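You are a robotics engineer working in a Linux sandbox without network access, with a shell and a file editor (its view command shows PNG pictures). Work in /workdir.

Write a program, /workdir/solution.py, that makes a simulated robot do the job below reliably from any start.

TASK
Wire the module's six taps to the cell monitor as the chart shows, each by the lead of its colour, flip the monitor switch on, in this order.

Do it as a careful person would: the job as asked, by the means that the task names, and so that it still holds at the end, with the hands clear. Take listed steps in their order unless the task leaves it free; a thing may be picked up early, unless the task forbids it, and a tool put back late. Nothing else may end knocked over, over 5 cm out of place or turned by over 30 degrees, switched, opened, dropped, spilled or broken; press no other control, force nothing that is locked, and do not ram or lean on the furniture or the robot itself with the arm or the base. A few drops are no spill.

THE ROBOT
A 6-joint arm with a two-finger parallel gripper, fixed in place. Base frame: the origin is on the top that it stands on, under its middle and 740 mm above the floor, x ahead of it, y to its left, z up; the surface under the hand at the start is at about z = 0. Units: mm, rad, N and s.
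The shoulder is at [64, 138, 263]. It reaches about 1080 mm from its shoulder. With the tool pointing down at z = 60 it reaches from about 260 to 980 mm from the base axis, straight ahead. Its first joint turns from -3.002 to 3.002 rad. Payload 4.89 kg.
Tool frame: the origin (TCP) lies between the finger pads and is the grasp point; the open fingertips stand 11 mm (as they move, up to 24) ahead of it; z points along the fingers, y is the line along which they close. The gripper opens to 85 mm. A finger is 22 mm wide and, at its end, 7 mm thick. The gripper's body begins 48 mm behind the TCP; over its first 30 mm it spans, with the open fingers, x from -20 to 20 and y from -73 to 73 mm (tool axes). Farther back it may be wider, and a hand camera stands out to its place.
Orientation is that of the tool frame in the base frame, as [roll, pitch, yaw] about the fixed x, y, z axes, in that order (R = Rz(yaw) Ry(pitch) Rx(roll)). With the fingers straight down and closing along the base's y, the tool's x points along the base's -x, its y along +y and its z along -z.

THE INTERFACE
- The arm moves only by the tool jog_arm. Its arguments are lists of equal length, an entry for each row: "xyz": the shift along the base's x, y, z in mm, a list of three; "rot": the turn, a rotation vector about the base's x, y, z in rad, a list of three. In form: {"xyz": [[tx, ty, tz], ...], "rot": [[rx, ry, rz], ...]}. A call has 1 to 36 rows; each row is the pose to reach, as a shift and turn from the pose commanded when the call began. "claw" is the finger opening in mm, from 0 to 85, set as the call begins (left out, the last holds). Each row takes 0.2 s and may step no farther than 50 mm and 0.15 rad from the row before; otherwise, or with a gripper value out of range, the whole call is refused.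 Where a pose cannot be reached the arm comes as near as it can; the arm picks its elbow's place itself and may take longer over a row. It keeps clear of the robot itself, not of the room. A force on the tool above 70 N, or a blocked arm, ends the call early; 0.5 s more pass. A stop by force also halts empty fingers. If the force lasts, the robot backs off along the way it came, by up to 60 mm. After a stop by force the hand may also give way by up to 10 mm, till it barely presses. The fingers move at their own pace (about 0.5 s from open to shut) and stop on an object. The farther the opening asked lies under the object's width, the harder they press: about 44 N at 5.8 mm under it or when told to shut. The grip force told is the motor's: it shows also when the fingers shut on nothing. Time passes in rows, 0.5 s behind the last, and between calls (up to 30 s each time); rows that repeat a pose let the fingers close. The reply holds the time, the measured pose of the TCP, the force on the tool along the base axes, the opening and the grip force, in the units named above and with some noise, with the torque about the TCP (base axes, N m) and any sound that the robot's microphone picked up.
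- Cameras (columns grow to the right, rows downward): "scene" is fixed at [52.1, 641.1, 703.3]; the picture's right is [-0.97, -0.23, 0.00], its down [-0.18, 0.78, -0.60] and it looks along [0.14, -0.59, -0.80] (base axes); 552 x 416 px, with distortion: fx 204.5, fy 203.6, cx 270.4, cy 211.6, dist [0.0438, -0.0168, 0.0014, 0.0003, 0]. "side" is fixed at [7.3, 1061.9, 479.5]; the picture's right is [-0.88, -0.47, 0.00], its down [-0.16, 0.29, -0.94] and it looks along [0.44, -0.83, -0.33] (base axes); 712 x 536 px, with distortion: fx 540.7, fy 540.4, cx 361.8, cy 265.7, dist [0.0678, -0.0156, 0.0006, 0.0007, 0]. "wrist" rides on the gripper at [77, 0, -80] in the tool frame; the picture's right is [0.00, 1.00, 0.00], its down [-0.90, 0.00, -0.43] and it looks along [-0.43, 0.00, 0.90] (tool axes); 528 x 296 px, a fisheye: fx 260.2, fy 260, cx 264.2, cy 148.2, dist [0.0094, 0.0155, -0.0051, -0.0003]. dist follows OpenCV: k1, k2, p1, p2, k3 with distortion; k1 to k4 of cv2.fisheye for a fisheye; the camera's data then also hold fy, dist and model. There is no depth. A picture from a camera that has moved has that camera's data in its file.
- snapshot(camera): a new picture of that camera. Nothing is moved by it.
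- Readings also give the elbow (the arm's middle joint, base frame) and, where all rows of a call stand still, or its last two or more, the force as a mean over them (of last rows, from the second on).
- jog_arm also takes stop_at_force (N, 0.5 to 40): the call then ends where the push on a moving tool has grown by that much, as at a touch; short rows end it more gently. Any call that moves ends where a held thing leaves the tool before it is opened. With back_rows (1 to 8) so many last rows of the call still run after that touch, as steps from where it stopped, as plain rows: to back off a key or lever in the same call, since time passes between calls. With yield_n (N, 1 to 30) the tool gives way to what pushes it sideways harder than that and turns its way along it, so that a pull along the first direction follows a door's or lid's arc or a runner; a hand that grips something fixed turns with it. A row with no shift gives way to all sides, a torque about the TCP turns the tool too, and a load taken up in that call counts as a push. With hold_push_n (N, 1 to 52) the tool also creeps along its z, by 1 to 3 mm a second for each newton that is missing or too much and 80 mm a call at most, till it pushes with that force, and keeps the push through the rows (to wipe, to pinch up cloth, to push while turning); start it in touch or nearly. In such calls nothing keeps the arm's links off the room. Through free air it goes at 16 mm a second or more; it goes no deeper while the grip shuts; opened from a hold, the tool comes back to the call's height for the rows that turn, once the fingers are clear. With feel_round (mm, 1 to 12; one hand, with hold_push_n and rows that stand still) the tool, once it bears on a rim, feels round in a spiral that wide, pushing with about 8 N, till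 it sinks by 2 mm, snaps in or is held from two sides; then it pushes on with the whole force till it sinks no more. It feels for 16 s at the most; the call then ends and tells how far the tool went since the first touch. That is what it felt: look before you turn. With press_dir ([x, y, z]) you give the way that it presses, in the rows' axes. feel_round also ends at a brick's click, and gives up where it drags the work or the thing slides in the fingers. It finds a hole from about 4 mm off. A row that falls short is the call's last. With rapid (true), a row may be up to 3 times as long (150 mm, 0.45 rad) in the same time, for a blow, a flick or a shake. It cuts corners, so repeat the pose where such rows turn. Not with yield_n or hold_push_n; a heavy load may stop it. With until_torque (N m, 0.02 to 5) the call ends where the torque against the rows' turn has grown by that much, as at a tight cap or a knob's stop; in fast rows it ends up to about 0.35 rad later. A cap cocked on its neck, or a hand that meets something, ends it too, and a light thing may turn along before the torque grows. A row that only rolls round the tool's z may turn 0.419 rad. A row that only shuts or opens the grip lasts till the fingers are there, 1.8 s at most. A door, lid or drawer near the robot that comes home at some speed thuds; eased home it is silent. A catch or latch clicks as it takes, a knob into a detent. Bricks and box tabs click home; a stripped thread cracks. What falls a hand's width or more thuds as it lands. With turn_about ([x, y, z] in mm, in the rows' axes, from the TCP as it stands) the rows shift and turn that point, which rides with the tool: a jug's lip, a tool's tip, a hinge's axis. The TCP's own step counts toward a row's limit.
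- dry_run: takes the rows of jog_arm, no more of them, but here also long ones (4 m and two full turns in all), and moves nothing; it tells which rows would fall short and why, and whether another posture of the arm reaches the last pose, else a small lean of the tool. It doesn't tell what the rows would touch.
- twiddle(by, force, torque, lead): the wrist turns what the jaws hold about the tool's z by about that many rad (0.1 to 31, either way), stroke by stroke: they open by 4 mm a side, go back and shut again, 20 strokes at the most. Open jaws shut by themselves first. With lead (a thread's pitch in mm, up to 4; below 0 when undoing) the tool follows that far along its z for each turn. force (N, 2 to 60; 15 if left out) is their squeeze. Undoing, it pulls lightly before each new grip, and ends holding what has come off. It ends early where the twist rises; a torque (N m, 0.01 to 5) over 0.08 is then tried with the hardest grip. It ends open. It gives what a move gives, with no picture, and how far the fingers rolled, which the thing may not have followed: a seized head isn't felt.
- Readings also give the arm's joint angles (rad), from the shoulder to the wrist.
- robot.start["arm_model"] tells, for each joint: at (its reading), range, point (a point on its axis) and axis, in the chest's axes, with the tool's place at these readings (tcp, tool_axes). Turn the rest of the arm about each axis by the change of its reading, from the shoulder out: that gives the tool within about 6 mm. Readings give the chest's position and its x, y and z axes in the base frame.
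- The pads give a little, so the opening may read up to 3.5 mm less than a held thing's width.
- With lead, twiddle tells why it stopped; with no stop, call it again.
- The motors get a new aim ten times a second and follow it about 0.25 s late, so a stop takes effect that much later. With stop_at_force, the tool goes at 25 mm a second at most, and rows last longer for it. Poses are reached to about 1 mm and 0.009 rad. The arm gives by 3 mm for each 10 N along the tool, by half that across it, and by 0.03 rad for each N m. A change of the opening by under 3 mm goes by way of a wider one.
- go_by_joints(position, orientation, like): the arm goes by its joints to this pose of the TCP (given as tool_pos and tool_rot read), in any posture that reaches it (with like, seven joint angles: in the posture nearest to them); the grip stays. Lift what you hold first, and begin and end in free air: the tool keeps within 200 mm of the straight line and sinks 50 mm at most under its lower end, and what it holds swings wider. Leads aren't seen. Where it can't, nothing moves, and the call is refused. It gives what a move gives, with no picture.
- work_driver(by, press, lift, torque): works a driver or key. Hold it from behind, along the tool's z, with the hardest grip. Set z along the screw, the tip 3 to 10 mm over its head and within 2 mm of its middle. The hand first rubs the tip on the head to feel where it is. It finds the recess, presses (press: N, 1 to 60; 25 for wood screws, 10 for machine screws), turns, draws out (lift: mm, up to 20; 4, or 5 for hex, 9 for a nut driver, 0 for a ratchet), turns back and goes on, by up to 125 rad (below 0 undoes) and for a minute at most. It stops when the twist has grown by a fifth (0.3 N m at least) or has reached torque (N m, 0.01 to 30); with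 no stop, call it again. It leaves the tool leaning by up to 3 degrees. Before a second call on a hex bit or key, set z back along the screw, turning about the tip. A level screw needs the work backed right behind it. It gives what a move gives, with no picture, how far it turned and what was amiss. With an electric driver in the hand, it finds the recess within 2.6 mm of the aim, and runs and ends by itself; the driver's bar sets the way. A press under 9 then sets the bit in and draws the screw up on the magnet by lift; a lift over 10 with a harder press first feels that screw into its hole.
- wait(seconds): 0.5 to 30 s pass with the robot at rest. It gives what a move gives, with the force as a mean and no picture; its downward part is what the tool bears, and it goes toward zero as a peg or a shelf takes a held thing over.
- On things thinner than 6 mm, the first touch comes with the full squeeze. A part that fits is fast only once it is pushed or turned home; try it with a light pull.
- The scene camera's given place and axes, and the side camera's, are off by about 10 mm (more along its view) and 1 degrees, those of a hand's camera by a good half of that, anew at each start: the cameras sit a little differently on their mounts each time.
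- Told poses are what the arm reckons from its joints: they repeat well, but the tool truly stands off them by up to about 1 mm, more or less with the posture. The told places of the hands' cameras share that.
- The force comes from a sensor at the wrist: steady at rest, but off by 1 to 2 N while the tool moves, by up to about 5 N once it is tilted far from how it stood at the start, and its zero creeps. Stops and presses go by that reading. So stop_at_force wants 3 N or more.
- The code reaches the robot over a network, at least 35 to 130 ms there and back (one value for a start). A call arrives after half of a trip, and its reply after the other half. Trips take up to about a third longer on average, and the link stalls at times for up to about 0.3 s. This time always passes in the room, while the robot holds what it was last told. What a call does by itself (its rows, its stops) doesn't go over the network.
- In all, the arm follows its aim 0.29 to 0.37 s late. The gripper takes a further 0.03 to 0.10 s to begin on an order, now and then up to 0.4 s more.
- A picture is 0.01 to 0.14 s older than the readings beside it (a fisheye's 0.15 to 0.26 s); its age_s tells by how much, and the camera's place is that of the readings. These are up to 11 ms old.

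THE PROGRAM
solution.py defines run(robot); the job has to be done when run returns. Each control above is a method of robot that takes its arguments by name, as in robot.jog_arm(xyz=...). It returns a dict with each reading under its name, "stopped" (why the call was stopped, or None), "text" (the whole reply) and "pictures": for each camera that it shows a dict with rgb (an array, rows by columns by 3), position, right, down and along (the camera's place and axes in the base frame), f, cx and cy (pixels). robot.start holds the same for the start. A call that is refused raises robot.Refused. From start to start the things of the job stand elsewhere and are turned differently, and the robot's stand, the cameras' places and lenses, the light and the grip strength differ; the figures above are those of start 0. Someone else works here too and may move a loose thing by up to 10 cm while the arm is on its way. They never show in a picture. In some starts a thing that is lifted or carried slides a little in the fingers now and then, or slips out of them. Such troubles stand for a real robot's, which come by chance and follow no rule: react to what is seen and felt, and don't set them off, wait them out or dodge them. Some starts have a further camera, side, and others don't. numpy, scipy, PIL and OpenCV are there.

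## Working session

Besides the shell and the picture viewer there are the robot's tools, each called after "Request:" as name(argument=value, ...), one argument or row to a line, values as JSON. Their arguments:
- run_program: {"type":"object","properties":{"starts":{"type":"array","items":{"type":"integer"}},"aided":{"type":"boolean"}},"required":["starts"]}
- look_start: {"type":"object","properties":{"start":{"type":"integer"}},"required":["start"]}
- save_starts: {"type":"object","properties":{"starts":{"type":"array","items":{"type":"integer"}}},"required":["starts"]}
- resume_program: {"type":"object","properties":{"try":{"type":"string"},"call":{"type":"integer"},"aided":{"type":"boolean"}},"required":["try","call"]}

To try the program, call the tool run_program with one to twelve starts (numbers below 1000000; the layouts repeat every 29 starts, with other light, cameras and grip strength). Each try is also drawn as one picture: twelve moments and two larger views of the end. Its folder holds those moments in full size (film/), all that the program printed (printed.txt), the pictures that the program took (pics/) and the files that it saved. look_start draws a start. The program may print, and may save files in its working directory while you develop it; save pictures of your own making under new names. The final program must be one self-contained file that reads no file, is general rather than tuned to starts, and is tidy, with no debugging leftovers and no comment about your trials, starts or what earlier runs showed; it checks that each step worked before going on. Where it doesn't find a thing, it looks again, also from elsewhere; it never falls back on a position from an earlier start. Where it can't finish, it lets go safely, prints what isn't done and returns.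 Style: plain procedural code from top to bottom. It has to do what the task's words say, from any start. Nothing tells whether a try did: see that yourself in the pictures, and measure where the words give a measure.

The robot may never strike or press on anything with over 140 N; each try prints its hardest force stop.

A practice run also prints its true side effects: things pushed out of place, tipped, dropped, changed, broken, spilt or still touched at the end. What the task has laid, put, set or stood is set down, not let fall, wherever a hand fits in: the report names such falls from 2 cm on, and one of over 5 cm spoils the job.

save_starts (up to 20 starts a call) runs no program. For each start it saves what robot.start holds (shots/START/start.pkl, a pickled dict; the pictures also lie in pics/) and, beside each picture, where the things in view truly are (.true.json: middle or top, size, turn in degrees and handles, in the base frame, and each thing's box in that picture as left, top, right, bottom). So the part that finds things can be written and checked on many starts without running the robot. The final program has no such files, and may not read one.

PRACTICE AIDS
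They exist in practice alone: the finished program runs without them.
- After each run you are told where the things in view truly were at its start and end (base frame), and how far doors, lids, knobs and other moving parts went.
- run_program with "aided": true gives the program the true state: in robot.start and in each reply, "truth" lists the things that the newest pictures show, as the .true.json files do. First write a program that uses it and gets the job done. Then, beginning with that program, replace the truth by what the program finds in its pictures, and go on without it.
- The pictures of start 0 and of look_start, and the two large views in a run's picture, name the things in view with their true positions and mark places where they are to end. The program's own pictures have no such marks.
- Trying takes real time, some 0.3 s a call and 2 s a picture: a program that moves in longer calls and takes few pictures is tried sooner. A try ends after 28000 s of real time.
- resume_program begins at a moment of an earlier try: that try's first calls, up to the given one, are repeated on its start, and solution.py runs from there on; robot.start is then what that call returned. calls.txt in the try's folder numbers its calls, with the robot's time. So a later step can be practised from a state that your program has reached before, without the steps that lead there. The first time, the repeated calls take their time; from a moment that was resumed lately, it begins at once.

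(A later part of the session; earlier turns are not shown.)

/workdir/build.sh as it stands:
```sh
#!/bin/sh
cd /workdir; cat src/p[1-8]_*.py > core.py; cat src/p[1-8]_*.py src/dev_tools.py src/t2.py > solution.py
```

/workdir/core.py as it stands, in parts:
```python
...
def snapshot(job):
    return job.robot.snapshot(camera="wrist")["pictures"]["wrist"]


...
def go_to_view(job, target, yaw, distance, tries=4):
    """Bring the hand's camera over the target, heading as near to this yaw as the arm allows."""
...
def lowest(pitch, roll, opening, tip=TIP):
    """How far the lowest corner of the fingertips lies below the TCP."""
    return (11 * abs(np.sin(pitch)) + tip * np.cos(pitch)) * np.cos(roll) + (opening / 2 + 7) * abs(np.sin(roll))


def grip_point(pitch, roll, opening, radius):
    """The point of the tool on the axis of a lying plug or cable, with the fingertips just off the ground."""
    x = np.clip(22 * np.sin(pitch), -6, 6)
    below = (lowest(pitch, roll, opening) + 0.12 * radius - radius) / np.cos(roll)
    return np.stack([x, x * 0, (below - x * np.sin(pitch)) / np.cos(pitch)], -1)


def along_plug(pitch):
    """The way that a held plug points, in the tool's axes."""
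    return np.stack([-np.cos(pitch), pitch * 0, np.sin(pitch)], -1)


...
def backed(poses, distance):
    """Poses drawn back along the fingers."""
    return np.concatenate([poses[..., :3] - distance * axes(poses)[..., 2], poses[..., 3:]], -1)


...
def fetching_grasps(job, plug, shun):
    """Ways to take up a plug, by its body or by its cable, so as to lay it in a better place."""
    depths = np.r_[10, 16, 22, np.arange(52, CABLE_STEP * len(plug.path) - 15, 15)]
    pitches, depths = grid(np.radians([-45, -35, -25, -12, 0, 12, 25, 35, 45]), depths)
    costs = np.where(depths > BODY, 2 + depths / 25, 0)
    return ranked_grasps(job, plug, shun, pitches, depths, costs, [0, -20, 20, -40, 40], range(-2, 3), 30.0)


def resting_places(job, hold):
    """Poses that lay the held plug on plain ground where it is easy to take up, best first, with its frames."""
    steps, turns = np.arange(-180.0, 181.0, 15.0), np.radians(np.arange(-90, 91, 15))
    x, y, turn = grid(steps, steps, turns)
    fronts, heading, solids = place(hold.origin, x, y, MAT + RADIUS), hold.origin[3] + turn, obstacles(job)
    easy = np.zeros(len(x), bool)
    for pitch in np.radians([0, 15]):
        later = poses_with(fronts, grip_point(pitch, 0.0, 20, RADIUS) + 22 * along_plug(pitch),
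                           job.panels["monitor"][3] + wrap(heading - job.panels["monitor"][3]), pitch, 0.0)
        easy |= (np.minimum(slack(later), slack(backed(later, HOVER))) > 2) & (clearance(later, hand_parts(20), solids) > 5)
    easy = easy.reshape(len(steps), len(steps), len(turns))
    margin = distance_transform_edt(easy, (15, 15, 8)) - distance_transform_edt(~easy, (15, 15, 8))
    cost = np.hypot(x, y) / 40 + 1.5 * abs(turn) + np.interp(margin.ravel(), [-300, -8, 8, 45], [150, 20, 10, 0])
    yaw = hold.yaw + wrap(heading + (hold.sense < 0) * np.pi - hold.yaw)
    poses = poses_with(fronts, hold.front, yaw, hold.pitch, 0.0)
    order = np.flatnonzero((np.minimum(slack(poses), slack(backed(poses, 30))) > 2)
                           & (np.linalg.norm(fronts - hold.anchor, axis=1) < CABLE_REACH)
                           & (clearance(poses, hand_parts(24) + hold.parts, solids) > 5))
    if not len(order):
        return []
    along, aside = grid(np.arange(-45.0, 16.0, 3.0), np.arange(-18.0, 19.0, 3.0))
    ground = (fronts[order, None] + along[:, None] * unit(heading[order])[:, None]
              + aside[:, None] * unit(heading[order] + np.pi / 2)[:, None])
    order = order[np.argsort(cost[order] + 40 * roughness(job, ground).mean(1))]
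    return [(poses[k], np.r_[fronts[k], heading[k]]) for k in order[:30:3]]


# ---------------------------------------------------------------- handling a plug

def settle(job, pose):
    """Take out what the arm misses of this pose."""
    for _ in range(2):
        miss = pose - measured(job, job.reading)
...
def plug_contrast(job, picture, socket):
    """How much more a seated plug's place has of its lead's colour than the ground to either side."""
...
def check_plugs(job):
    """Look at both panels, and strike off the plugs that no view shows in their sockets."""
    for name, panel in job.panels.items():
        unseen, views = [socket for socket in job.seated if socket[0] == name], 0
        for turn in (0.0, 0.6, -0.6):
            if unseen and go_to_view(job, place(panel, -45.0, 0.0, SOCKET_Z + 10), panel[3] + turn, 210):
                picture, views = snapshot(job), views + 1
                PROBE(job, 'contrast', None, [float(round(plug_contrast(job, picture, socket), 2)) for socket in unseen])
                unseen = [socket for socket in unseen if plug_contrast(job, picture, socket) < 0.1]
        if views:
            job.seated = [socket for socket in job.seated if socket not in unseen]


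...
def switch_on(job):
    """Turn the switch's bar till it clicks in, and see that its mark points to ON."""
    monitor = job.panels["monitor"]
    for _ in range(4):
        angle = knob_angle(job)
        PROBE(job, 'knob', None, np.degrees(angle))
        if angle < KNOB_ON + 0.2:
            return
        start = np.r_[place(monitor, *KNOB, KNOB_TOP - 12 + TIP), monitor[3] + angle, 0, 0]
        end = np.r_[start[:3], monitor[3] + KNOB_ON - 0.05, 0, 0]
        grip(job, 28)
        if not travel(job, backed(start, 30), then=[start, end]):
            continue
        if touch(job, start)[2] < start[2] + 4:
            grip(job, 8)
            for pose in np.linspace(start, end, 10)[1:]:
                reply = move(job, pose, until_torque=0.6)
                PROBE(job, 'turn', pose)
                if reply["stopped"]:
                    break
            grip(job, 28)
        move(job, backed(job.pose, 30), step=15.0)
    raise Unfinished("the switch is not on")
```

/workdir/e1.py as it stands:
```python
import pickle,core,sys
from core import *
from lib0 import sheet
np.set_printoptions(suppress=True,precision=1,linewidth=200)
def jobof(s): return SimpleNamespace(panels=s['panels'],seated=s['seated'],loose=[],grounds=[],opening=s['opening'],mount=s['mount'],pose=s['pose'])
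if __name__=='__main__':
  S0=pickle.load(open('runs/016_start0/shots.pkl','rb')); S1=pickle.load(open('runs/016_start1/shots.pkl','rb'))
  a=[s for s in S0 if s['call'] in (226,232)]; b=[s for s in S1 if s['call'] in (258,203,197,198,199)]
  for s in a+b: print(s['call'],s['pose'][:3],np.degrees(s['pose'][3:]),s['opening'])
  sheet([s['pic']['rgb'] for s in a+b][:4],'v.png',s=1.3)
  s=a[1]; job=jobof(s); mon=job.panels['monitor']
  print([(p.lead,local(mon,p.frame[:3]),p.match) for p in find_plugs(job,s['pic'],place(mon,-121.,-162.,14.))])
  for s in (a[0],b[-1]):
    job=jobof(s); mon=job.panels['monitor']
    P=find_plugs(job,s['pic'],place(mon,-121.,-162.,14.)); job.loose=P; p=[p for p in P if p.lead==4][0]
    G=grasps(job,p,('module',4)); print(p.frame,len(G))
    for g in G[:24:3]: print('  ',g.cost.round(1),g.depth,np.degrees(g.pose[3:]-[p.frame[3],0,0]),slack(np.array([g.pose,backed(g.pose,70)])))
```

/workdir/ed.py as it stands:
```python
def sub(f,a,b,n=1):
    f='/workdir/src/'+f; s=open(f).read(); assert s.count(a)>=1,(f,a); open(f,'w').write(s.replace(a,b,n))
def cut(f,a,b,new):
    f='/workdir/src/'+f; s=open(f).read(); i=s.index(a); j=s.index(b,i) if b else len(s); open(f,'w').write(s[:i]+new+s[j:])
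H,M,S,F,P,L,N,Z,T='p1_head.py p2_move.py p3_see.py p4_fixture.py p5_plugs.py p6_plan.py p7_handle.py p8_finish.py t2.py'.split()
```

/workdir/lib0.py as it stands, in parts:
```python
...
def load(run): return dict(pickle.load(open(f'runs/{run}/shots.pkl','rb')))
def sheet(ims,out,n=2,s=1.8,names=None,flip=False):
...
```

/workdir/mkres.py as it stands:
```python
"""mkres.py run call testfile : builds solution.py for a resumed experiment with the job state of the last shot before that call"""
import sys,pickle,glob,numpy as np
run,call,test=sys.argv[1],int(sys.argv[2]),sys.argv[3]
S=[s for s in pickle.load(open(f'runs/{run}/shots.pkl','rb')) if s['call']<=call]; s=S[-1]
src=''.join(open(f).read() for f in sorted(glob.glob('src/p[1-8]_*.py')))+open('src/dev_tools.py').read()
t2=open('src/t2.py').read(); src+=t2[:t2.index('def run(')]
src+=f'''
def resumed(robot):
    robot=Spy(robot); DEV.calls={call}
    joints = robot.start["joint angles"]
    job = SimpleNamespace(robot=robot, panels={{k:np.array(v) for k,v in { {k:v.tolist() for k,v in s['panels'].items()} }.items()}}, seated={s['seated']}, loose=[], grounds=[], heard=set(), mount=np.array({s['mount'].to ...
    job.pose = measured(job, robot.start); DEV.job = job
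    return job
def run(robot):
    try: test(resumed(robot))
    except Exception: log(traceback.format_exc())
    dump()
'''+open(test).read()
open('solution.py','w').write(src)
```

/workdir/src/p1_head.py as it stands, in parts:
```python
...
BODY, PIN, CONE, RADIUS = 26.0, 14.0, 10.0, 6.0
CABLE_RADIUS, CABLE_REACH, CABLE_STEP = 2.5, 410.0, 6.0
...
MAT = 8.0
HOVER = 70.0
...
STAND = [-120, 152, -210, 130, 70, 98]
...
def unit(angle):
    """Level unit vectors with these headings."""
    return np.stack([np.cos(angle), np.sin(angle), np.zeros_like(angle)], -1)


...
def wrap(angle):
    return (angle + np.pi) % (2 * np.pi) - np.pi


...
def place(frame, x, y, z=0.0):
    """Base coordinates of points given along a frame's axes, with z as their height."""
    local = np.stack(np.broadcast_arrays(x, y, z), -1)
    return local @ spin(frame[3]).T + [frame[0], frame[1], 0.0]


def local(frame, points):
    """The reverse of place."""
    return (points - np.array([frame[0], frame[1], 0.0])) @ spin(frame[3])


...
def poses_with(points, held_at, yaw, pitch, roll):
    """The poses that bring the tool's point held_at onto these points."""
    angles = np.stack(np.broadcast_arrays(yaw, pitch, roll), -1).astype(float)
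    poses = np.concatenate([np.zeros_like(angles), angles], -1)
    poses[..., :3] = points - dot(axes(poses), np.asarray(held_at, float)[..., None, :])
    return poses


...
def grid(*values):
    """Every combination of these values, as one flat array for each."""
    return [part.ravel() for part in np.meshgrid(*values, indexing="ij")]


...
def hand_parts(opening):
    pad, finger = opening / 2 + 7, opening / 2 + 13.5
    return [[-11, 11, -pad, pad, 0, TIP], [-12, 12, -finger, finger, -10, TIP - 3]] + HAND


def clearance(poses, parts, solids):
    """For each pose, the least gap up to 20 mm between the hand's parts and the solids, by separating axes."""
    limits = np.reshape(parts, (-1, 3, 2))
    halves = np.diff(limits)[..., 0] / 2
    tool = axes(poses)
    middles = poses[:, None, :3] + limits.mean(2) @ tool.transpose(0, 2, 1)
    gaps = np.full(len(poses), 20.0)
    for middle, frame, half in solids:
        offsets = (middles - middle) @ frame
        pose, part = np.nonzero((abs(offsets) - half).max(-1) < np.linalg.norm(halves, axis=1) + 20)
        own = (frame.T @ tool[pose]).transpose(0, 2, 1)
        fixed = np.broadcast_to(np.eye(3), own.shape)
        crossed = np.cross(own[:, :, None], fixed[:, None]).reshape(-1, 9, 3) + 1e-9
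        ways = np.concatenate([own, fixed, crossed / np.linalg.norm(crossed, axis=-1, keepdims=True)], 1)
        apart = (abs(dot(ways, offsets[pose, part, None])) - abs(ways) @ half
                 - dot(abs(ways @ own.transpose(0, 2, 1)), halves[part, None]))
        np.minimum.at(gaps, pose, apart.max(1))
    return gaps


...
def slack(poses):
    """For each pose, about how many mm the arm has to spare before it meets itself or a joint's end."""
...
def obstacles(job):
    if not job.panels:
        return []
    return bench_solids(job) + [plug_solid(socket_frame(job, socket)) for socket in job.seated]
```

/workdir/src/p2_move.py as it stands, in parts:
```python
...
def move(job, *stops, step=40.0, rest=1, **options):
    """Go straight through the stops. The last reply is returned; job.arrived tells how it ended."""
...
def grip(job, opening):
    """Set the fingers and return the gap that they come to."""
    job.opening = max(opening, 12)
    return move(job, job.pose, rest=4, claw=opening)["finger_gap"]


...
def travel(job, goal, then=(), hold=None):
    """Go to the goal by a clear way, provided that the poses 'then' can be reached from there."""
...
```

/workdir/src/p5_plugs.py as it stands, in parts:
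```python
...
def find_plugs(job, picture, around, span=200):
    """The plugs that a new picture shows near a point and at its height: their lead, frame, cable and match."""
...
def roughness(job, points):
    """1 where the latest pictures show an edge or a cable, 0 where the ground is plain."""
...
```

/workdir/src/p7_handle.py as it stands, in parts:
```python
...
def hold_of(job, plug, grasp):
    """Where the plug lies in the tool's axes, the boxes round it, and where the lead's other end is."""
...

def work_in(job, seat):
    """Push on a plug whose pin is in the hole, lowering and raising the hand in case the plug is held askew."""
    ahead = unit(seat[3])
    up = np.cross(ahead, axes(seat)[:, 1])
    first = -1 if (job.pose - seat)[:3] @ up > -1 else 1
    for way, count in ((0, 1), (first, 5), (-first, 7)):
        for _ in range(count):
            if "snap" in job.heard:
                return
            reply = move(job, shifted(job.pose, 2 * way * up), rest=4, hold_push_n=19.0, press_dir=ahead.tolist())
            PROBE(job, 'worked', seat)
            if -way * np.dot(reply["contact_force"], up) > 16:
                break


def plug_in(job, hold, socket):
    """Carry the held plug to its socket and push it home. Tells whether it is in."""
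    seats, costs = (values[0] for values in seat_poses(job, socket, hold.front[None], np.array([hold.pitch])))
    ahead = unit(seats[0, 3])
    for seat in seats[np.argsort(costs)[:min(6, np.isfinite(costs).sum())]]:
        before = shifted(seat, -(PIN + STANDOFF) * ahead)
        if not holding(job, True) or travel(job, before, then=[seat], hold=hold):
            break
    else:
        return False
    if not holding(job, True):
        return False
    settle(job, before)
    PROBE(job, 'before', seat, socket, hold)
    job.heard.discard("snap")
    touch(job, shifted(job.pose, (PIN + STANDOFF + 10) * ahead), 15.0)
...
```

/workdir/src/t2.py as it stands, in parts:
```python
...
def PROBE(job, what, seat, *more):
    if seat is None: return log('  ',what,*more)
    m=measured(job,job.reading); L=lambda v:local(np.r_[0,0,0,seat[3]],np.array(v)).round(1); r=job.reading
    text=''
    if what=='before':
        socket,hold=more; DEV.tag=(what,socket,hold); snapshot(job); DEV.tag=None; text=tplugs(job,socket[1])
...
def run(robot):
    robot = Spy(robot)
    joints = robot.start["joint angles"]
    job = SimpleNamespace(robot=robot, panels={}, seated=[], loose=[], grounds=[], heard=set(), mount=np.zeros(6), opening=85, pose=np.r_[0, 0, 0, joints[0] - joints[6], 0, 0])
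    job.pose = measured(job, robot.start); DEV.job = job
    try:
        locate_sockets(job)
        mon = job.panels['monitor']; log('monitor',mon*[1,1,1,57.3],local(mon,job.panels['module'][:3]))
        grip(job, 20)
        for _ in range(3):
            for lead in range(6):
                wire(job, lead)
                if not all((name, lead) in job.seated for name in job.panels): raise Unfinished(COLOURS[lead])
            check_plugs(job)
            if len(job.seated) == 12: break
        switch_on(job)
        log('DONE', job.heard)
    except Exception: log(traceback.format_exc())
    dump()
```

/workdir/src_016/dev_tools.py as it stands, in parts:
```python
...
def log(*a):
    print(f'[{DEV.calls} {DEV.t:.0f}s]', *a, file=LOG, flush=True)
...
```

```bash
cd /workdir; cat runs/019_start1/log.txt | cut -c1-200 | head -70
```

```text
[261 452s] search yellow [([-119.0, -157.8, 78.2], 0.91)] truth (-122,-170,14|77,90) (-12,-51,50|-0,90)
[267 462s]  hover ([-119.6, -157.6, 79.5], 0.9, 'd', 157, 'ypr', [-77.0, -35.0, 0.0], 'cost', 10.8, 'FETCH')
[274 474s]  take_up True gap 2.9
[281 488s]  set_down [-91.2 -86.6 124.5]
[284 494s] search yellow [([-121.9, -133.2, 141.5], 0.88)] truth (-122,-134,14|142,90) (-12,-51,50|1,90)
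[290 504s]  hover ([-130.2, -126.5, 141.6], 0.88, 'd', 67, 'ypr', [180.0, -25.0, 0.0], 'cost', 7.1, 'FETCH')
[297 516s]  take_up True gap 2.9
[304 530s]  set_down [ -96.9 -229.4 -158.4]
[307 533s] search yellow [([-100.4, -219.2, -166.0], 0.92)] truth (-89,-217,14|-166,90) (-12,-51,50|1,90)
[312 545s]  hover ([-100.1, -219.3, -165.9], 0.84, 'd', 22, 'ypr', [0.0, 18.0, 0.0], 'cost', 5.9, '')
[319 558s]  take_up True gap 11.6
[325 570s]    before [-19.   -0.6  -0.9] F [0. 0. 0.] gap 11.6 (-29,266,49|-0,90) (-12,-51,50|-0,90)
[326 573s]    pushed [-1.2 -0.2  0. ] F [-1. -0.  0.] gap 11.6 
[328 576s]  plug_in ('module', 4) True roll 0
[331 581s] search green [([26.8, -161.5, 89.4], 0.88), ([66.1, -163.4, 88.7], 0.87)] truth 
[335 586s]  hover ([66.3, -162.7, 88.8], 0.87, 'd', 24, 'ypr', [0.0, 0.0, -4.0], 'cost', 9.0, '')
[342 599s]  take_up True gap 11.2
[347 608s]    before [-19.3   0.    0.3] F [ 0. -0.  0.] gap 11.2 
[348 611s]    pushed [ 1.1  0.3 -0.7] F [-1. -1. -1.] gap 11.2 
[350 615s]  plug_in ('monitor', 5) True roll 10
[353 619s] search green [([46.7, -177.6, -4.2], 0.87)] truth 
[357 625s]  hover ([46.9, -177.2, -3.5], 0.88, 'd', 22, 'ypr', [0.0, 3.0, 4.0], 'cost', 15.8, '')
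[364 638s]  take_up True gap 11.6
[369 648s]    before [-18.3  -0.3  -0.2] F [ 0. -1.  0.] gap 11.6 
[370 652s]    pushed [ 0.8 -0.3 -0.1] F [-1. -0.  1.] gap 11.6 
[372 655s]  plug_in ('module', 5) True roll 0
[375 658s]    contrast [0.6000000238418579, 0.36, 1.07, 1.02, 0.89, 0.69]
[378 661s]    contrast [0.5699999928474426, 0.51, 1.1, 1.04, 0.94, 0.7]
[381 664s]    knob 34.0
[387 676s]    turn [0.4 0.2 0.5] F [ 0. -1.  1.] gap 12.0  26.0 [0.14, -0.05, 0.01] {'snap', 'heard'}
[388 677s]    turn [0.4 0.1 0.5] F [-0. -1.  1.] gap 12.0  18.0 [0.06, -0.08, 0.05] {'snap', 'heard'}
[389 678s]    turn [0.3 0.1 0.5] F [ 0. -1.  1.] gap 12.0  10.0 [0.03, -0.04, 0.03] {'snap', 'heard'}
[390 680s]    turn [0.3 0.2 0.5] F [ 0. -1.  2.] gap 12.0  2.0 [0.21, 0.15, 0.01] {'snap', 'heard'}
[391 681s]    turn [0.3 0.1 0.5] F [ 0. -1.  1.] gap 12.0  -6.0 [-0.11, -0.15, 0.04] {'snap', 'heard'}
[392 683s]    turn [0.3 0.2 0.5] F [-0. -1.  2.] gap 12.0  -14.0 [0.19, 0.04, 0.01] {'snap', 'heard'}
[393 684s]    turn [0.2 0.1 0.5] F [ 0. -0.  2.] gap 12.0  -22.0 [0.23, 0.08, 0.01] {'snap', 'heard'}
[394 685s]    turn [0.3 0.1 0.5] F [ 1. -0.  1.] gap 12.0  -30.0 [-0.13, -0.07, 0.0] {'snap', 'heard'}
[395 687s]     ['heard: click']
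[395 687s]    turn [0.3 0.2 0.5] F [ 1. -1.  1.] gap 12.7  -37.0 [0.08, -0.05, 0.54] {'snap', 'heard', 'click'}
[400 692s]    knob -32.0
[400 692s] DONE {'snap', 'heard', 'click'} [('module', 0), ('monitor', 0), ('module', 1), ('monitor', 1), ('module', 2), ('monitor', 2), ('monitor', 3), ('module', 3), ('monitor', 4), ('module', 4), (
```

```bash
cd /workdir; ls runs/019_start1/film runs/019_start1/pics | tr '\n' ' '
```

```text
runs/019_start1/film: 00_336s.png 01_354s.png 02_397s.png 03_419s.png 04_444s.png 05_468s.png 06_521s.png 07_551s.png 08_581s.png 09_613s.png 10_680s.png 11_693s.png  runs/019_start1/pics: 302_wrist.json 302_wrist.png 305_wrist.json 305_wrist.png 308_wrist.json 308_wrist.png 330_wrist.json 330_wrist.png 333_wrist.json 333_wrist.png 354_wrist.json 354_wrist.png 359_wrist.json 359_wrist.png 373_wrist.json 373_wrist.png 380_wrist.json 380_wrist.png 384_wrist.json 384_wrist.png 396_wrist.json 396_wrist.png 403_wrist.json 403_wrist.png 407_wrist.json 407_wrist.png 420_wrist.json 420_wrist.png 426_wrist.json 426_wrist.png 429_wrist.json 429_wrist.png 432_wrist.json 432_wrist.png 452_wrist.json 452_wrist.png 
```

View /workdir/runs/019_start1/film.png

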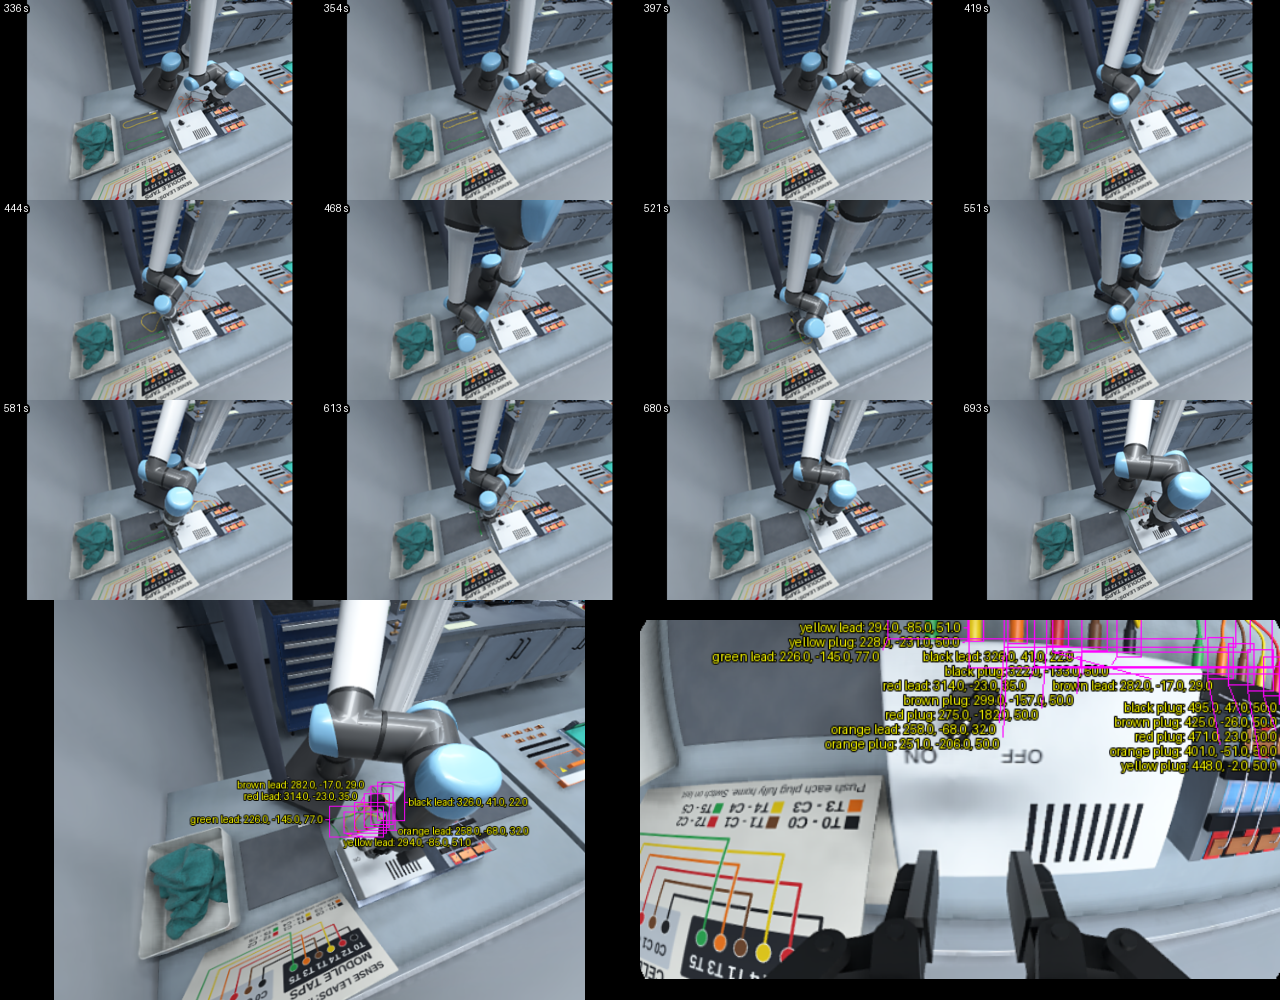

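```bash
cd /workdir; python - <<'E'
from e1 import *
S=pickle.load(open('runs/019_start1/shots.pkl','rb'))
print([s['call'] for s in S])
sel=[s for s in S if s['call'] in (284,369,375,378,381,400)]
sheet([s['pic']['rgb'] for s in sel],'v.png',n=2,s=1.35,names=[s['call'] for s in sel])
for t in S[-3]['truth']:
    if 'green' in t['name'] or 'yellow lead' in t['name']: print(t)
E
```

```text
[261, 264, 284, 287, 307, 312, 325, 331, 335, 347, 353, 357, 369, 375, 378, 381, 400]
{'name': 'yellow lead', 'centre': [293.0, -85.0, 51.0], 'corners': [[411.0, 32.0, 44.0], [182.0, -183.0, 59.0], [212.0, -215.0, 49.0], [431.0, 14.0, 50.0]], 'top_z': 73.0}
{'name': 'green lead', 'centre': [226.0, -145.0, 77.0], 'corners': [[341.0, -48.0, 47.0], [138.0, -218.0, 81.0], [188.0, -240.0, 50.0], [361.0, -59.0, 50.0]], 'top_z': 121.0}
```

View /workdir/v.png

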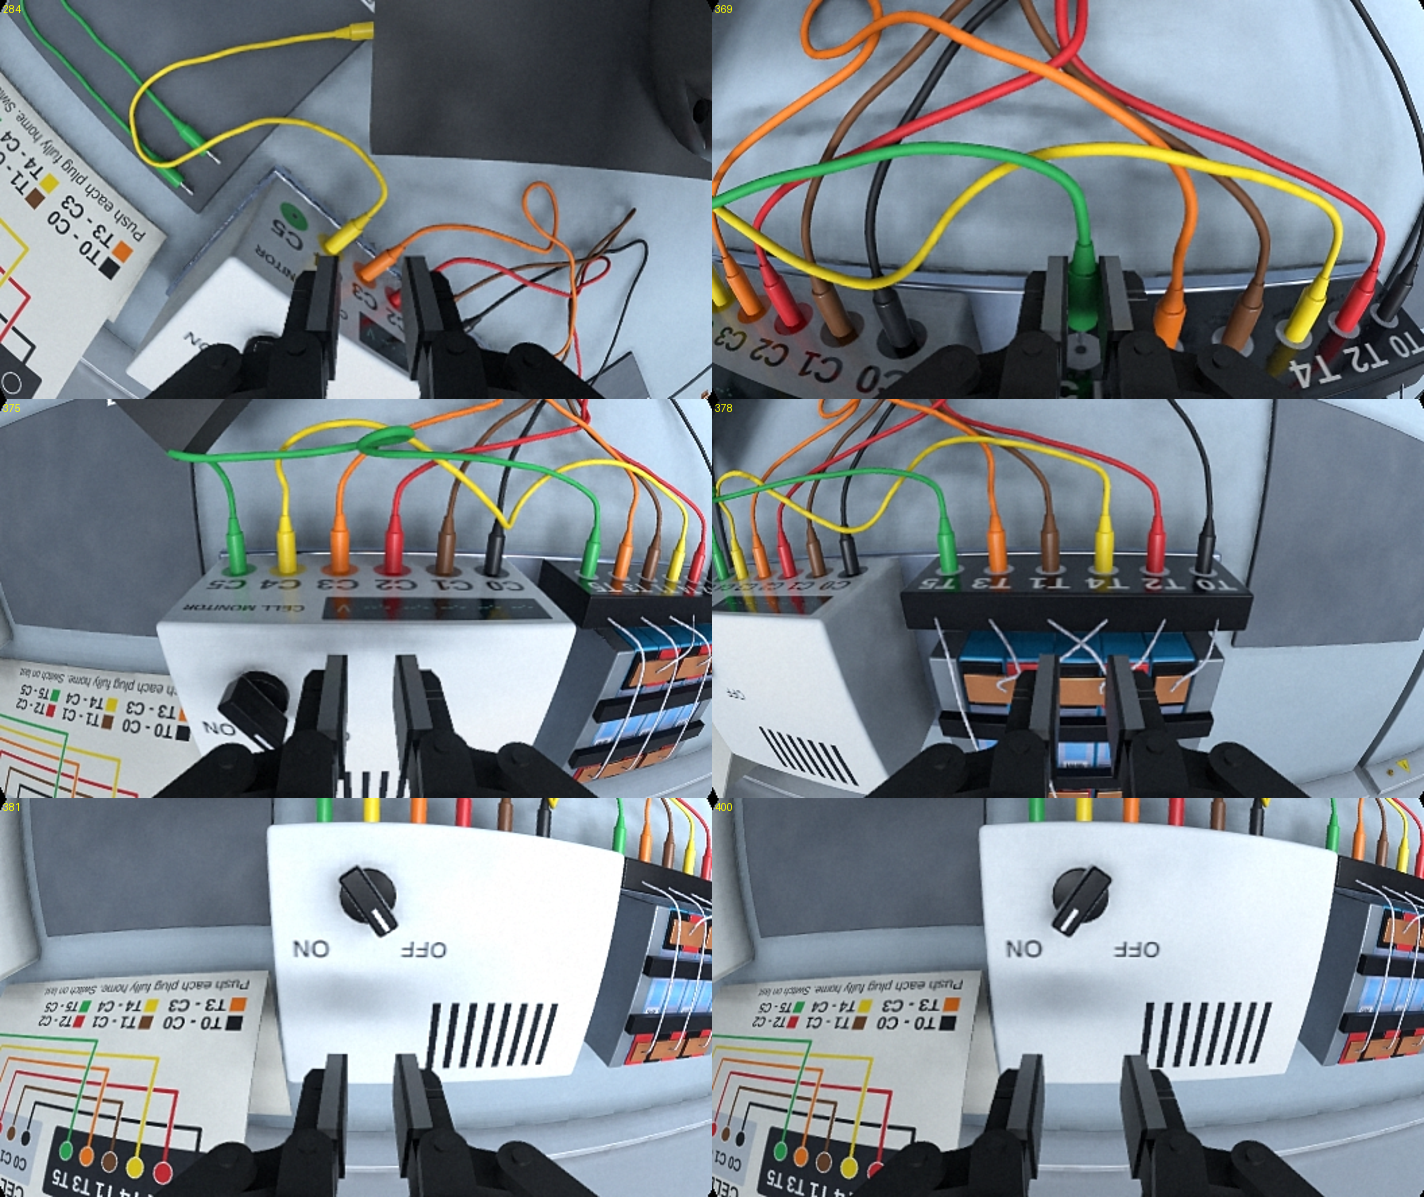

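```bash
cd /workdir; python - <<'E'
from e1 import *
S=pickle.load(open('runs/019_start1/shots.pkl','rb'))
sel=[s for s in S if s['call'] in (353,307)]
S=pickle.load(open('runs/016_start1/shots.pkl','rb')); sel+=[s for s in S if s['call'] in (182,214,135,94)][:4]
sheet([s['pic']['rgb'] for s in sel],'v.png',n=2,s=1.2,names=[s['call'] for s in sel])
for run in ('016_start0','016_start1','019_start1'):
    S=pickle.load(open(f'runs/{run}/shots.pkl','rb')); top={}
    for s in S:
        for t in s['truth'] or []:
            if t['name'].endswith('lead'): top[t['name']]=t['top_z']
    print(run,top)
E
```

```text
016_start0 {'black lead': 50.0, 'brown lead': 50.0, 'red lead': 50.0, 'orange lead': 51.0, 'yellow lead': 50.0, 'green lead': 13.0}
016_start1 {'black lead': 50.0, 'brown lead': 50.0, 'red lead': 50.0, 'orange lead': 56.0, 'yellow lead': 50.0, 'green lead': 14.0}
019_start1 {'black lead': 50.0, 'brown lead': 50.0, 'red lead': 50.0, 'orange lead': 50.0, 'yellow lead': 73.0, 'green lead': 121.0}
```

View /workdir/v.png

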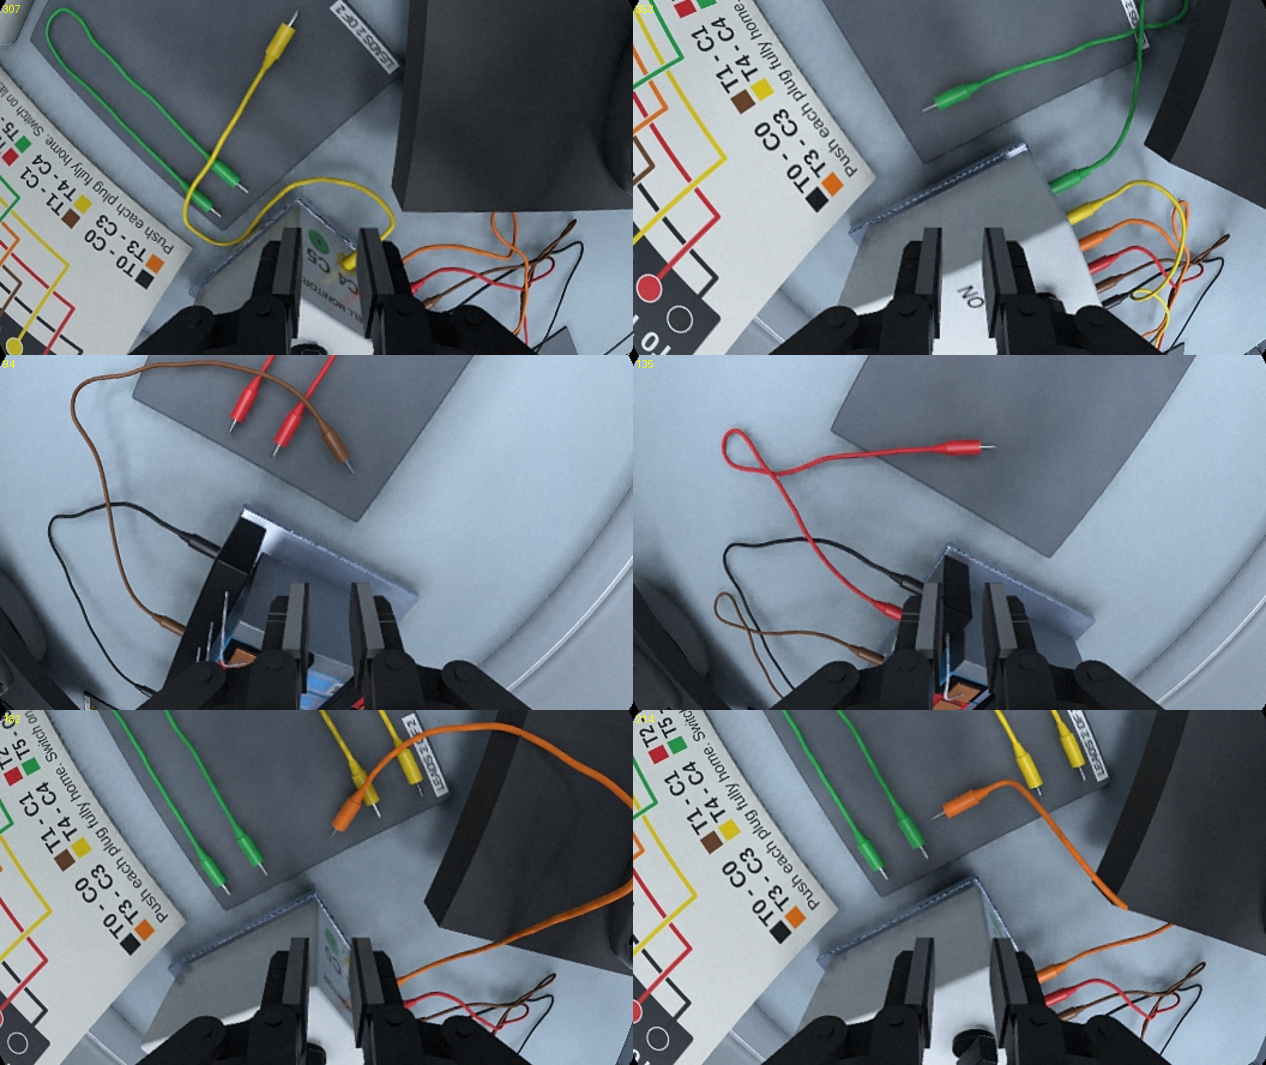

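```bash
cd /workdir; head -3 runs/019_start1/calls.txt; sed -n '360,372p' runs/019_start1/calls.txt | tr '\n' ';'; python - <<'E'
from ed import *
sub(N,"def work_in(",'''def draw_out(job, hold, seat):
    """Pull the cable nearly straight past the socket, so that its slack comes to lie low and clear of the stand."""
    across = np.sign((seat[:3] - hold.anchor) @ unit(seat[3] + np.pi / 2))
    slant, height, roll = grid(np.radians(np.arange(8, 41, 4)), [95.0, 115.0], np.radians([0, -15, 15, -30, 30]))
    places = hold.anchor + CABLE_REACH * unit(seat[3] + across * (np.pi / 2 + slant))
    poses = np.c_[places[:, :2], height, np.tile(seat[3:5], (len(roll), 1)), roll]
    cable = hold.anchor + np.linspace(0, 1, 40)[:, None, None] * (places - hold.anchor)
    room = np.linalg.norm(cable[..., :2] - cable[..., :2].clip(STAND[0:4:2], STAND[1:4:2]), axis=-1).min(0)
    order = np.argsort(abs(slant - 0.25) + abs(roll) + height / 100)
    order = order[((slack(poses) > 4) & (room > 15))[order]]
    any(travel(job, pose, hold=hold) for pose in poses[order[:3]])


def work_in(''')
sub(N,"    ahead = unit(seats[0, 3])\n","    ahead = unit(seats[0, 3])\n    if any(lead == hold.lead for _, lead in job.seated):\n        draw_out(job, hold, seats[0])\n        PROBE(job, 'drawn', None, local(job.panels['monitor'], job.pose[:3]), np.degrees(job.pose[5]))\n")
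E
cat > x3.py <<'E'
def leads(job):
    mon=job.panels['monitor']
    for t in DEV.truth:
        if t['name'] in ('green lead','yellow lead'): log(t['name'],local(mon,np.array(t['corners'])).round().tolist(),t['top_z'])
def test(job):
    mon=job.panels['monitor']; job.opening=12; job.reading=move(job,job.pose)
    p=SimpleNamespace(lead=5,frame=np.r_[place(mon,47.,-177.,14.),mon[3]])
    g=SimpleNamespace(sense=1,pose=job.pose,point=grip_point(np.radians(3),np.radians(4),20,RADIUS),depth=22,fits=True)
    g.pose=job.pose.copy(); g.pose[4]=np.radians(3)
    old=globals()['move']
    def mv(job,*stops,**k):
        if len(stops)>1 or k.get('step')==25.: log('   path',[np.r_[local(mon,s[:3]),np.degrees(s[3:]-[mon[3],0,0])].round().tolist() for s in stops])
        return old(job,*stops,**k)
    globals()['move']=mv
    plug_in(job,hold_of(job,p,g),('module',5)); globals()['move']=old
    check_plugs(job); leads(job)
E
python mkres.py 019_start1 364 x3.py
```

```text
1 3.2 s dry_run
2 5.9 s jog_arm
3 6.0 s snapshot
360 632.1 s jog_arm;361 633.5 s jog_arm;362 634.9 s jog_arm;363 636.7 s jog_arm;364 638.4 s jog_arm;365 639.1 s dry_run;366 645.7 s jog_arm;367 647.0 s jog_arm;368 648.4 s jog_arm;369 648.6 s snapshot;370 652.1 s jog_arm;371 653.6 s jog_arm;372 655.0 s jog_arm;
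```

Request:
resume_program(
  try="019_start1",
  call=364,
  aided=true,
)

```text
start 1: the program ran to its end; ended at 668 s after 17 calls; force stops 0; side effects: none; picture: runs/020_start1/film.png
truly, at the start (base frame, mm): black lead middle [608.0, 274.0, 10.0]; black plug middle [497.0, 192.0, 14.0], turned 135.0 degrees; black plug middle [525.0, 164.0, 14.0], turned 135.0 degrees; brown lead middle [710.0, 172.0, 10.0]; brown plug middle [598.0, 90.0, 14.0], turned 135.0 degrees; brown plug middle [626.0, 61.0, 14.0], turned 135.0 degrees; red lead middle [659.0, 223.0, 10.0]; red plug middle [548.0, 141.0, 14.0], turned 135.0 degrees; red plug middle [576.0, 112.0, 14.0], turned 135.0 degrees; orange lead middle [36.0, -405.0, 10.0]; orange plug middle [119.0, -294.0, 14.0], turned -45.0 degrees; orange plug middle [147.0, -322.0, 14.0], turned -45.0 degrees; yellow lead middle [-15.0, -354.0, 10.0]; yellow plug middle [68.0, -243.0, 14.0], turned -45.0 degrees; yellow plug middle [96.0, -272.0, 14.0], turned -45.0 degrees; green lead middle [87.0, -456.0, 10.0]
truly, at the end (base frame, mm): black lead middle [326.0, 40.0, 21.0]; black plug middle [322.0, -133.0, 50.0], turned -134.0 degrees; black plug middle [495.0, 47.0, 50.0], turned -133.0 degrees; brown lead middle [283.0, -18.0, 27.0]; brown plug middle [299.0, -157.0, 50.0], turned 45.0 degrees; brown plug middle [424.0, -26.0, 50.0], turned -133.0 degrees; red lead middle [315.0, -24.0, 33.0]; red plug middle [275.0, -182.0, 50.0], turned -134.0 degrees; red plug middle [471.0, 23.0, 50.0], turned -132.0 degrees; orange lead middle [258.0, -69.0, 31.0]; orange plug middle [401.0, -51.0, 50.0], turned -134.0 degrees; orange plug middle [251.0, -206.0, 50.0], turned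 -135.0 degrees; yellow lead middle [289.0, -88.0, 57.0]; yellow plug middle [448.0, -2.0, 50.0], turned -133.0 degrees; yellow plug middle [228.0, -231.0, 50.0], turned -134.0 degrees; green lead middle [241.0, -121.0, 41.0]
```

```bash
cd /workdir; cat runs/020_start1/log.txt | cut -c1-260 | head -40
```

```text
[366 640s]    path [[22.0, -178.0, 92.0, -4.0, 3.0, 4.0], [7.0, -127.0, 200.0, -3.0, 3.0, 4.0], [-111.0, 263.0, 156.0, -8.0, 3.0, 1.0], [-149.0, 309.0, 95.0, 0.0, 3.0, 0.0]]
[367 648s]    drawn [-149.08  309.1    95.  ] 0.0
[368 648s]    path [[-152.0, 308.0, 100.0, 1.0, 3.0, 3.0], [-48.0, 173.0, 106.0, -0.0, 1.0, -1.0], [-41.0, 165.0, 71.0, 0.0, 3.0, 0.0]]
[372 655s]    before [-18.8  -0.2  -0.3] F [ 0. -0.  1.] gap 11.2 
[373 658s]    pushed [ 0.3  0.  -1.4] F [-1. -0.  0.] gap 11.2 
[375 661s]  plug_in ('module', 5) True roll 0
[378 664s]    contrast [0.5899999737739563, 0.32, 1.02, 1.0, 0.88, 0.65]
[381 668s]    contrast [0.5600000023841858, 0.51, 1.1, 1.04, 0.94, 0.7]
[381 668s] yellow lead [[-62.0, 265.0, 43.0], [-79.0, -52.0, 66.0], [-34.0, -51.0, 49.0], [-35.0, 266.0, 50.0]] 88.0
[381 668s] green lead [[-101.0, 125.0, 34.0], [-90.0, -64.0, 60.0], [-35.0, -84.0, 49.0], [-35.0, 165.0, 50.0]] 81.0
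```

```bash
cd /workdir; python - <<'E'
from e1 import *
S=pickle.load(open('runs/020_start1/shots.pkl','rb'))
sheet([s['pic']['rgb'] for s in S[-2:]],'v.png',n=2,s=1.3)
E
```

```text
(no output)
```

View /workdir/v.png

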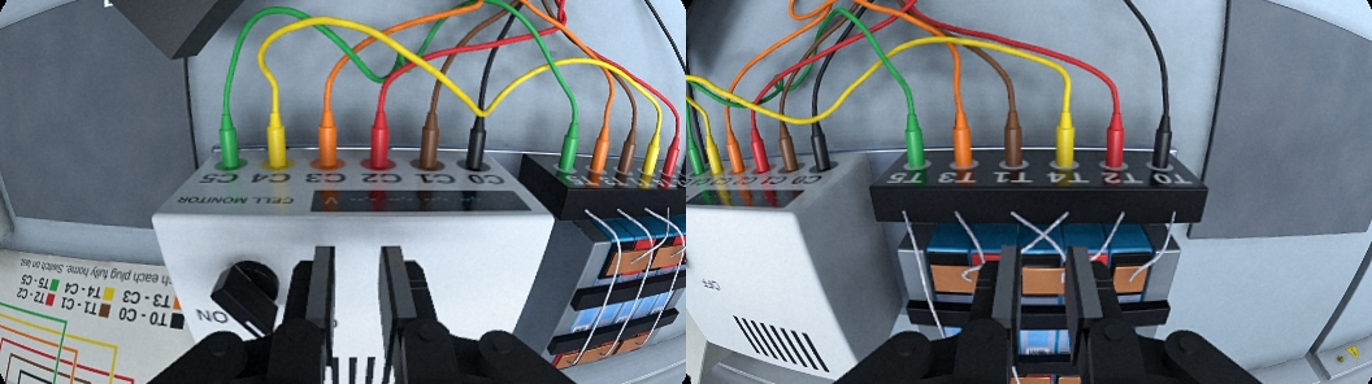

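```bash
cd /workdir; python - <<'E'
from ed import *
sub(N,"    any(travel(job, pose, hold=hold) for pose in poses[order[:3]])\n","    for pose in poses[order[:3]]:\n        if travel(job, pose, hold=hold):\n            return\n")
cut(L,"    cost = np.hypot(x, y) / 40","    if not len(order)",'''    cost = np.hypot(x, y) / 40 + 1.5 * abs(turn) + np.interp(margin.ravel(), [-300, -8, 8, 45], [150, 20, 10, 0])
    cost += np.maximum(x, 0) / 8 * (not hold.fits)
    near = np.flatnonzero(np.linalg.norm(fronts - hold.anchor, axis=1) < CABLE_REACH)
    pick, roll = grid(near[np.argsort(cost[near])][:3000], np.radians([0, -18, 18, -35, 35]))
    fronts, heading, cost = fronts[pick], heading[pick], cost[pick] + 6 * abs(roll)
    yaw = hold.yaw + wrap(heading + (hold.sense < 0) * np.pi - hold.yaw)
    poses = poses_with(fronts, hold.front, yaw, hold.pitch, roll)
    poses[:, 2] = MAT + lowest(hold.pitch, roll, 22)
    order = np.flatnonzero(np.minimum(slack(poses), slack(backed(poses, 30))) > 2)
    order = order[clearance(poses[order], hand_parts(24) + hold.parts, solids) > 5]
''')
sub(H,"    limits = np.reshape(parts, (-1, 3, 2))\n","    if not len(poses):\n        return np.zeros(0)\n    limits = np.reshape(parts, (-1, 3, 2))\n")
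sub(L,"    if not len(order):\n        return []\n    along, aside","    if not len(order):\n        return []\n    along, aside")
sub(T,"        log('DONE', job.heard)","        log('DONE', job.heard)\n        go_to_view(job,place(mon,-60.,100.,50.),mon[3],380); snapshot(job)\n        for t in DEV.truth or []:\n            if t['name'].endswith('lead'): log('LEAD',t['name'],local(mon,np.array(t['corners'])[:2]).round().tolist(),t['top_z'])")
sub(Z,"[float(round(plug_contrast(job, picture, socket), 2)) for","[round(float(plug_contrast(job, picture, socket)), 2) for")
cut(Z,"            for pose in np.linspace(start, end, 10)","            grip(job, 28)\n        move","            move(job, *np.linspace(start, end, 8)[1:], until_torque=0.3)\n            PROBE(job, 'turn', end)\n")
E
./build.sh; cat > e5.py <<'E'
from e1 import *
import time
s=[s for s in pickle.load(open('runs/019_start1/shots.pkl','rb')) if s['call']==264][0]; job=jobof(s); mon=job.panels['monitor']
P=find_plugs(job,s['pic'],place(mon,-130.,-240.,14.)); p=[p for p in P if p.lead==4][0]; job.loose=[q for q in P if q is not p]
G=fetching_grasps(job,p,[])
for g in G[:6:2]:
    h=hold_of(job,p,g); t=time.time(); R=resting_places(job,h)
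    print(g.depth,np.degrees(g.pose[3:]-[mon[3],0,0]),'rest',[(local(mon,f[:3])[:2].round().tolist(),round(np.degrees(wrap(f[3]-mon[3]))),round(np.degrees(q[5]))) for q,f in R[:3]],round(time.time()-t,1))
E
python e5.py
```

```text
157.0 [  3. -35.   0.] rest [([-64.0, -107.0], 94, -35), ([-91.0, -87.0], 124, 0), ([-74.0, -75.0], 94, -35)] 2.0
187.0 [ 31. -25.   0.] rest [([-76.0, -89.0], 94, -35), ([-144.0, -123.0], 139, 0), ([-88.0, -72.0], 124, 0)] 2.2
142.0 [  1.5 -35.    0. ] rest [([-67.0, -122.0], 94, -35), ([-62.0, -92.0], 94, -35), ([-91.0, -87.0], 124, 0)] 2.2
```

```bash
cd /workdir; python - <<'E'
from ed import *
cut(L,"def resting_places",None,'''def resting_places(job, hold):
    """Poses that lay the held plug on plain ground where it is easy to take up, best first, with its frames."""
    steps, turns = np.arange(-180.0, 181.0, 15.0), np.radians(np.arange(-150, 151, 15))
    x, y, turn = grid(steps, steps, turns)
    fronts, solids, facing = place(hold.origin, x, y, MAT + RADIUS), obstacles(job), job.panels["monitor"][3]
    heading = facing + wrap(hold.yaw + turn + (hold.sense < 0) * np.pi - facing)
    easy = np.zeros(len(x), bool)
    for pitch in np.radians([0, 15]):
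        later = poses_with(fronts, grip_point(pitch, 0.0, 20, RADIUS) + 22 * along_plug(pitch), heading, pitch, 0.0)
        some = np.flatnonzero((np.minimum(slack(later), slack(backed(later, HOVER))) > 2) & ~easy)
        easy[some] = clearance(later[some], hand_parts(20), solids) > 5
    easy = easy.reshape(len(steps), len(steps), len(turns))
    margin = distance_transform_edt(easy, (15, 15, 8)) - distance_transform_edt(~easy, (15, 15, 8))
    cost = (np.hypot(x, y) / 40 + np.maximum(x, 0) / 8 * (not hold.fits) + abs(turn) + abs(heading - facing)
            + np.interp(margin.ravel(), [-300, -8, 8, 45], [150, 20, 10, 0]))
    near = np.flatnonzero(np.linalg.norm(fronts - hold.anchor, axis=1) < CABLE_REACH)
    pick, roll = grid(near[np.argsort(cost[near])][:4000], np.radians([0, -18, 18, -35, 35]))
    fronts, heading, cost = fronts[pick], heading[pick], cost[pick] + 6 * abs(roll)
    poses = poses_with(fronts, hold.front, hold.yaw + turn[pick], hold.pitch, roll)
    poses[:, 2] = MAT + lowest(hold.pitch, roll, 22)
    order = np.flatnonzero(np.minimum(slack(poses), slack(backed(poses, 30))) > 2)
    order = order[clearance(poses[order], hand_parts(24) + hold.parts, solids) > 5]
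    if not len(order):
        return []
    along, aside = grid(np.arange(-45.0, 16.0, 3.0), np.arange(-18.0, 19.0, 3.0))
    ground = (fronts[order, None] + along[:, None] * unit(heading[order])[:, None]
              + aside[:, None] * unit(heading[order] + np.pi / 2)[:, None])
    order = order[np.argsort(cost[order] + 40 * roughness(job, ground).mean(1))]
    return [(poses[k], np.r_[fronts[k], heading[k]]) for k in order[:30:3]]


''')
E
./build.sh; python e5.py
```

```text
157.0 [  3. -35.   0.] rest [([-87.0, -148.0], -72, 35), ([-117.0, -143.0], -87, 18), ([-134.0, -155.0], -87, 35)] 4.1
187.0 [ 31. -25.   0.] rest [([-28.0, -159.0], -59, 35), ([-23.0, -130.0], -59, 35), ([-87.0, -148.0], -74, 35)] 4.7
142.0 [  1.5 -35.    0. ] rest [([-50.0, -110.0], 91, -35), ([-38.0, -127.0], -59, 35), ([-117.0, -143.0], -89, 18)] 2.7
```

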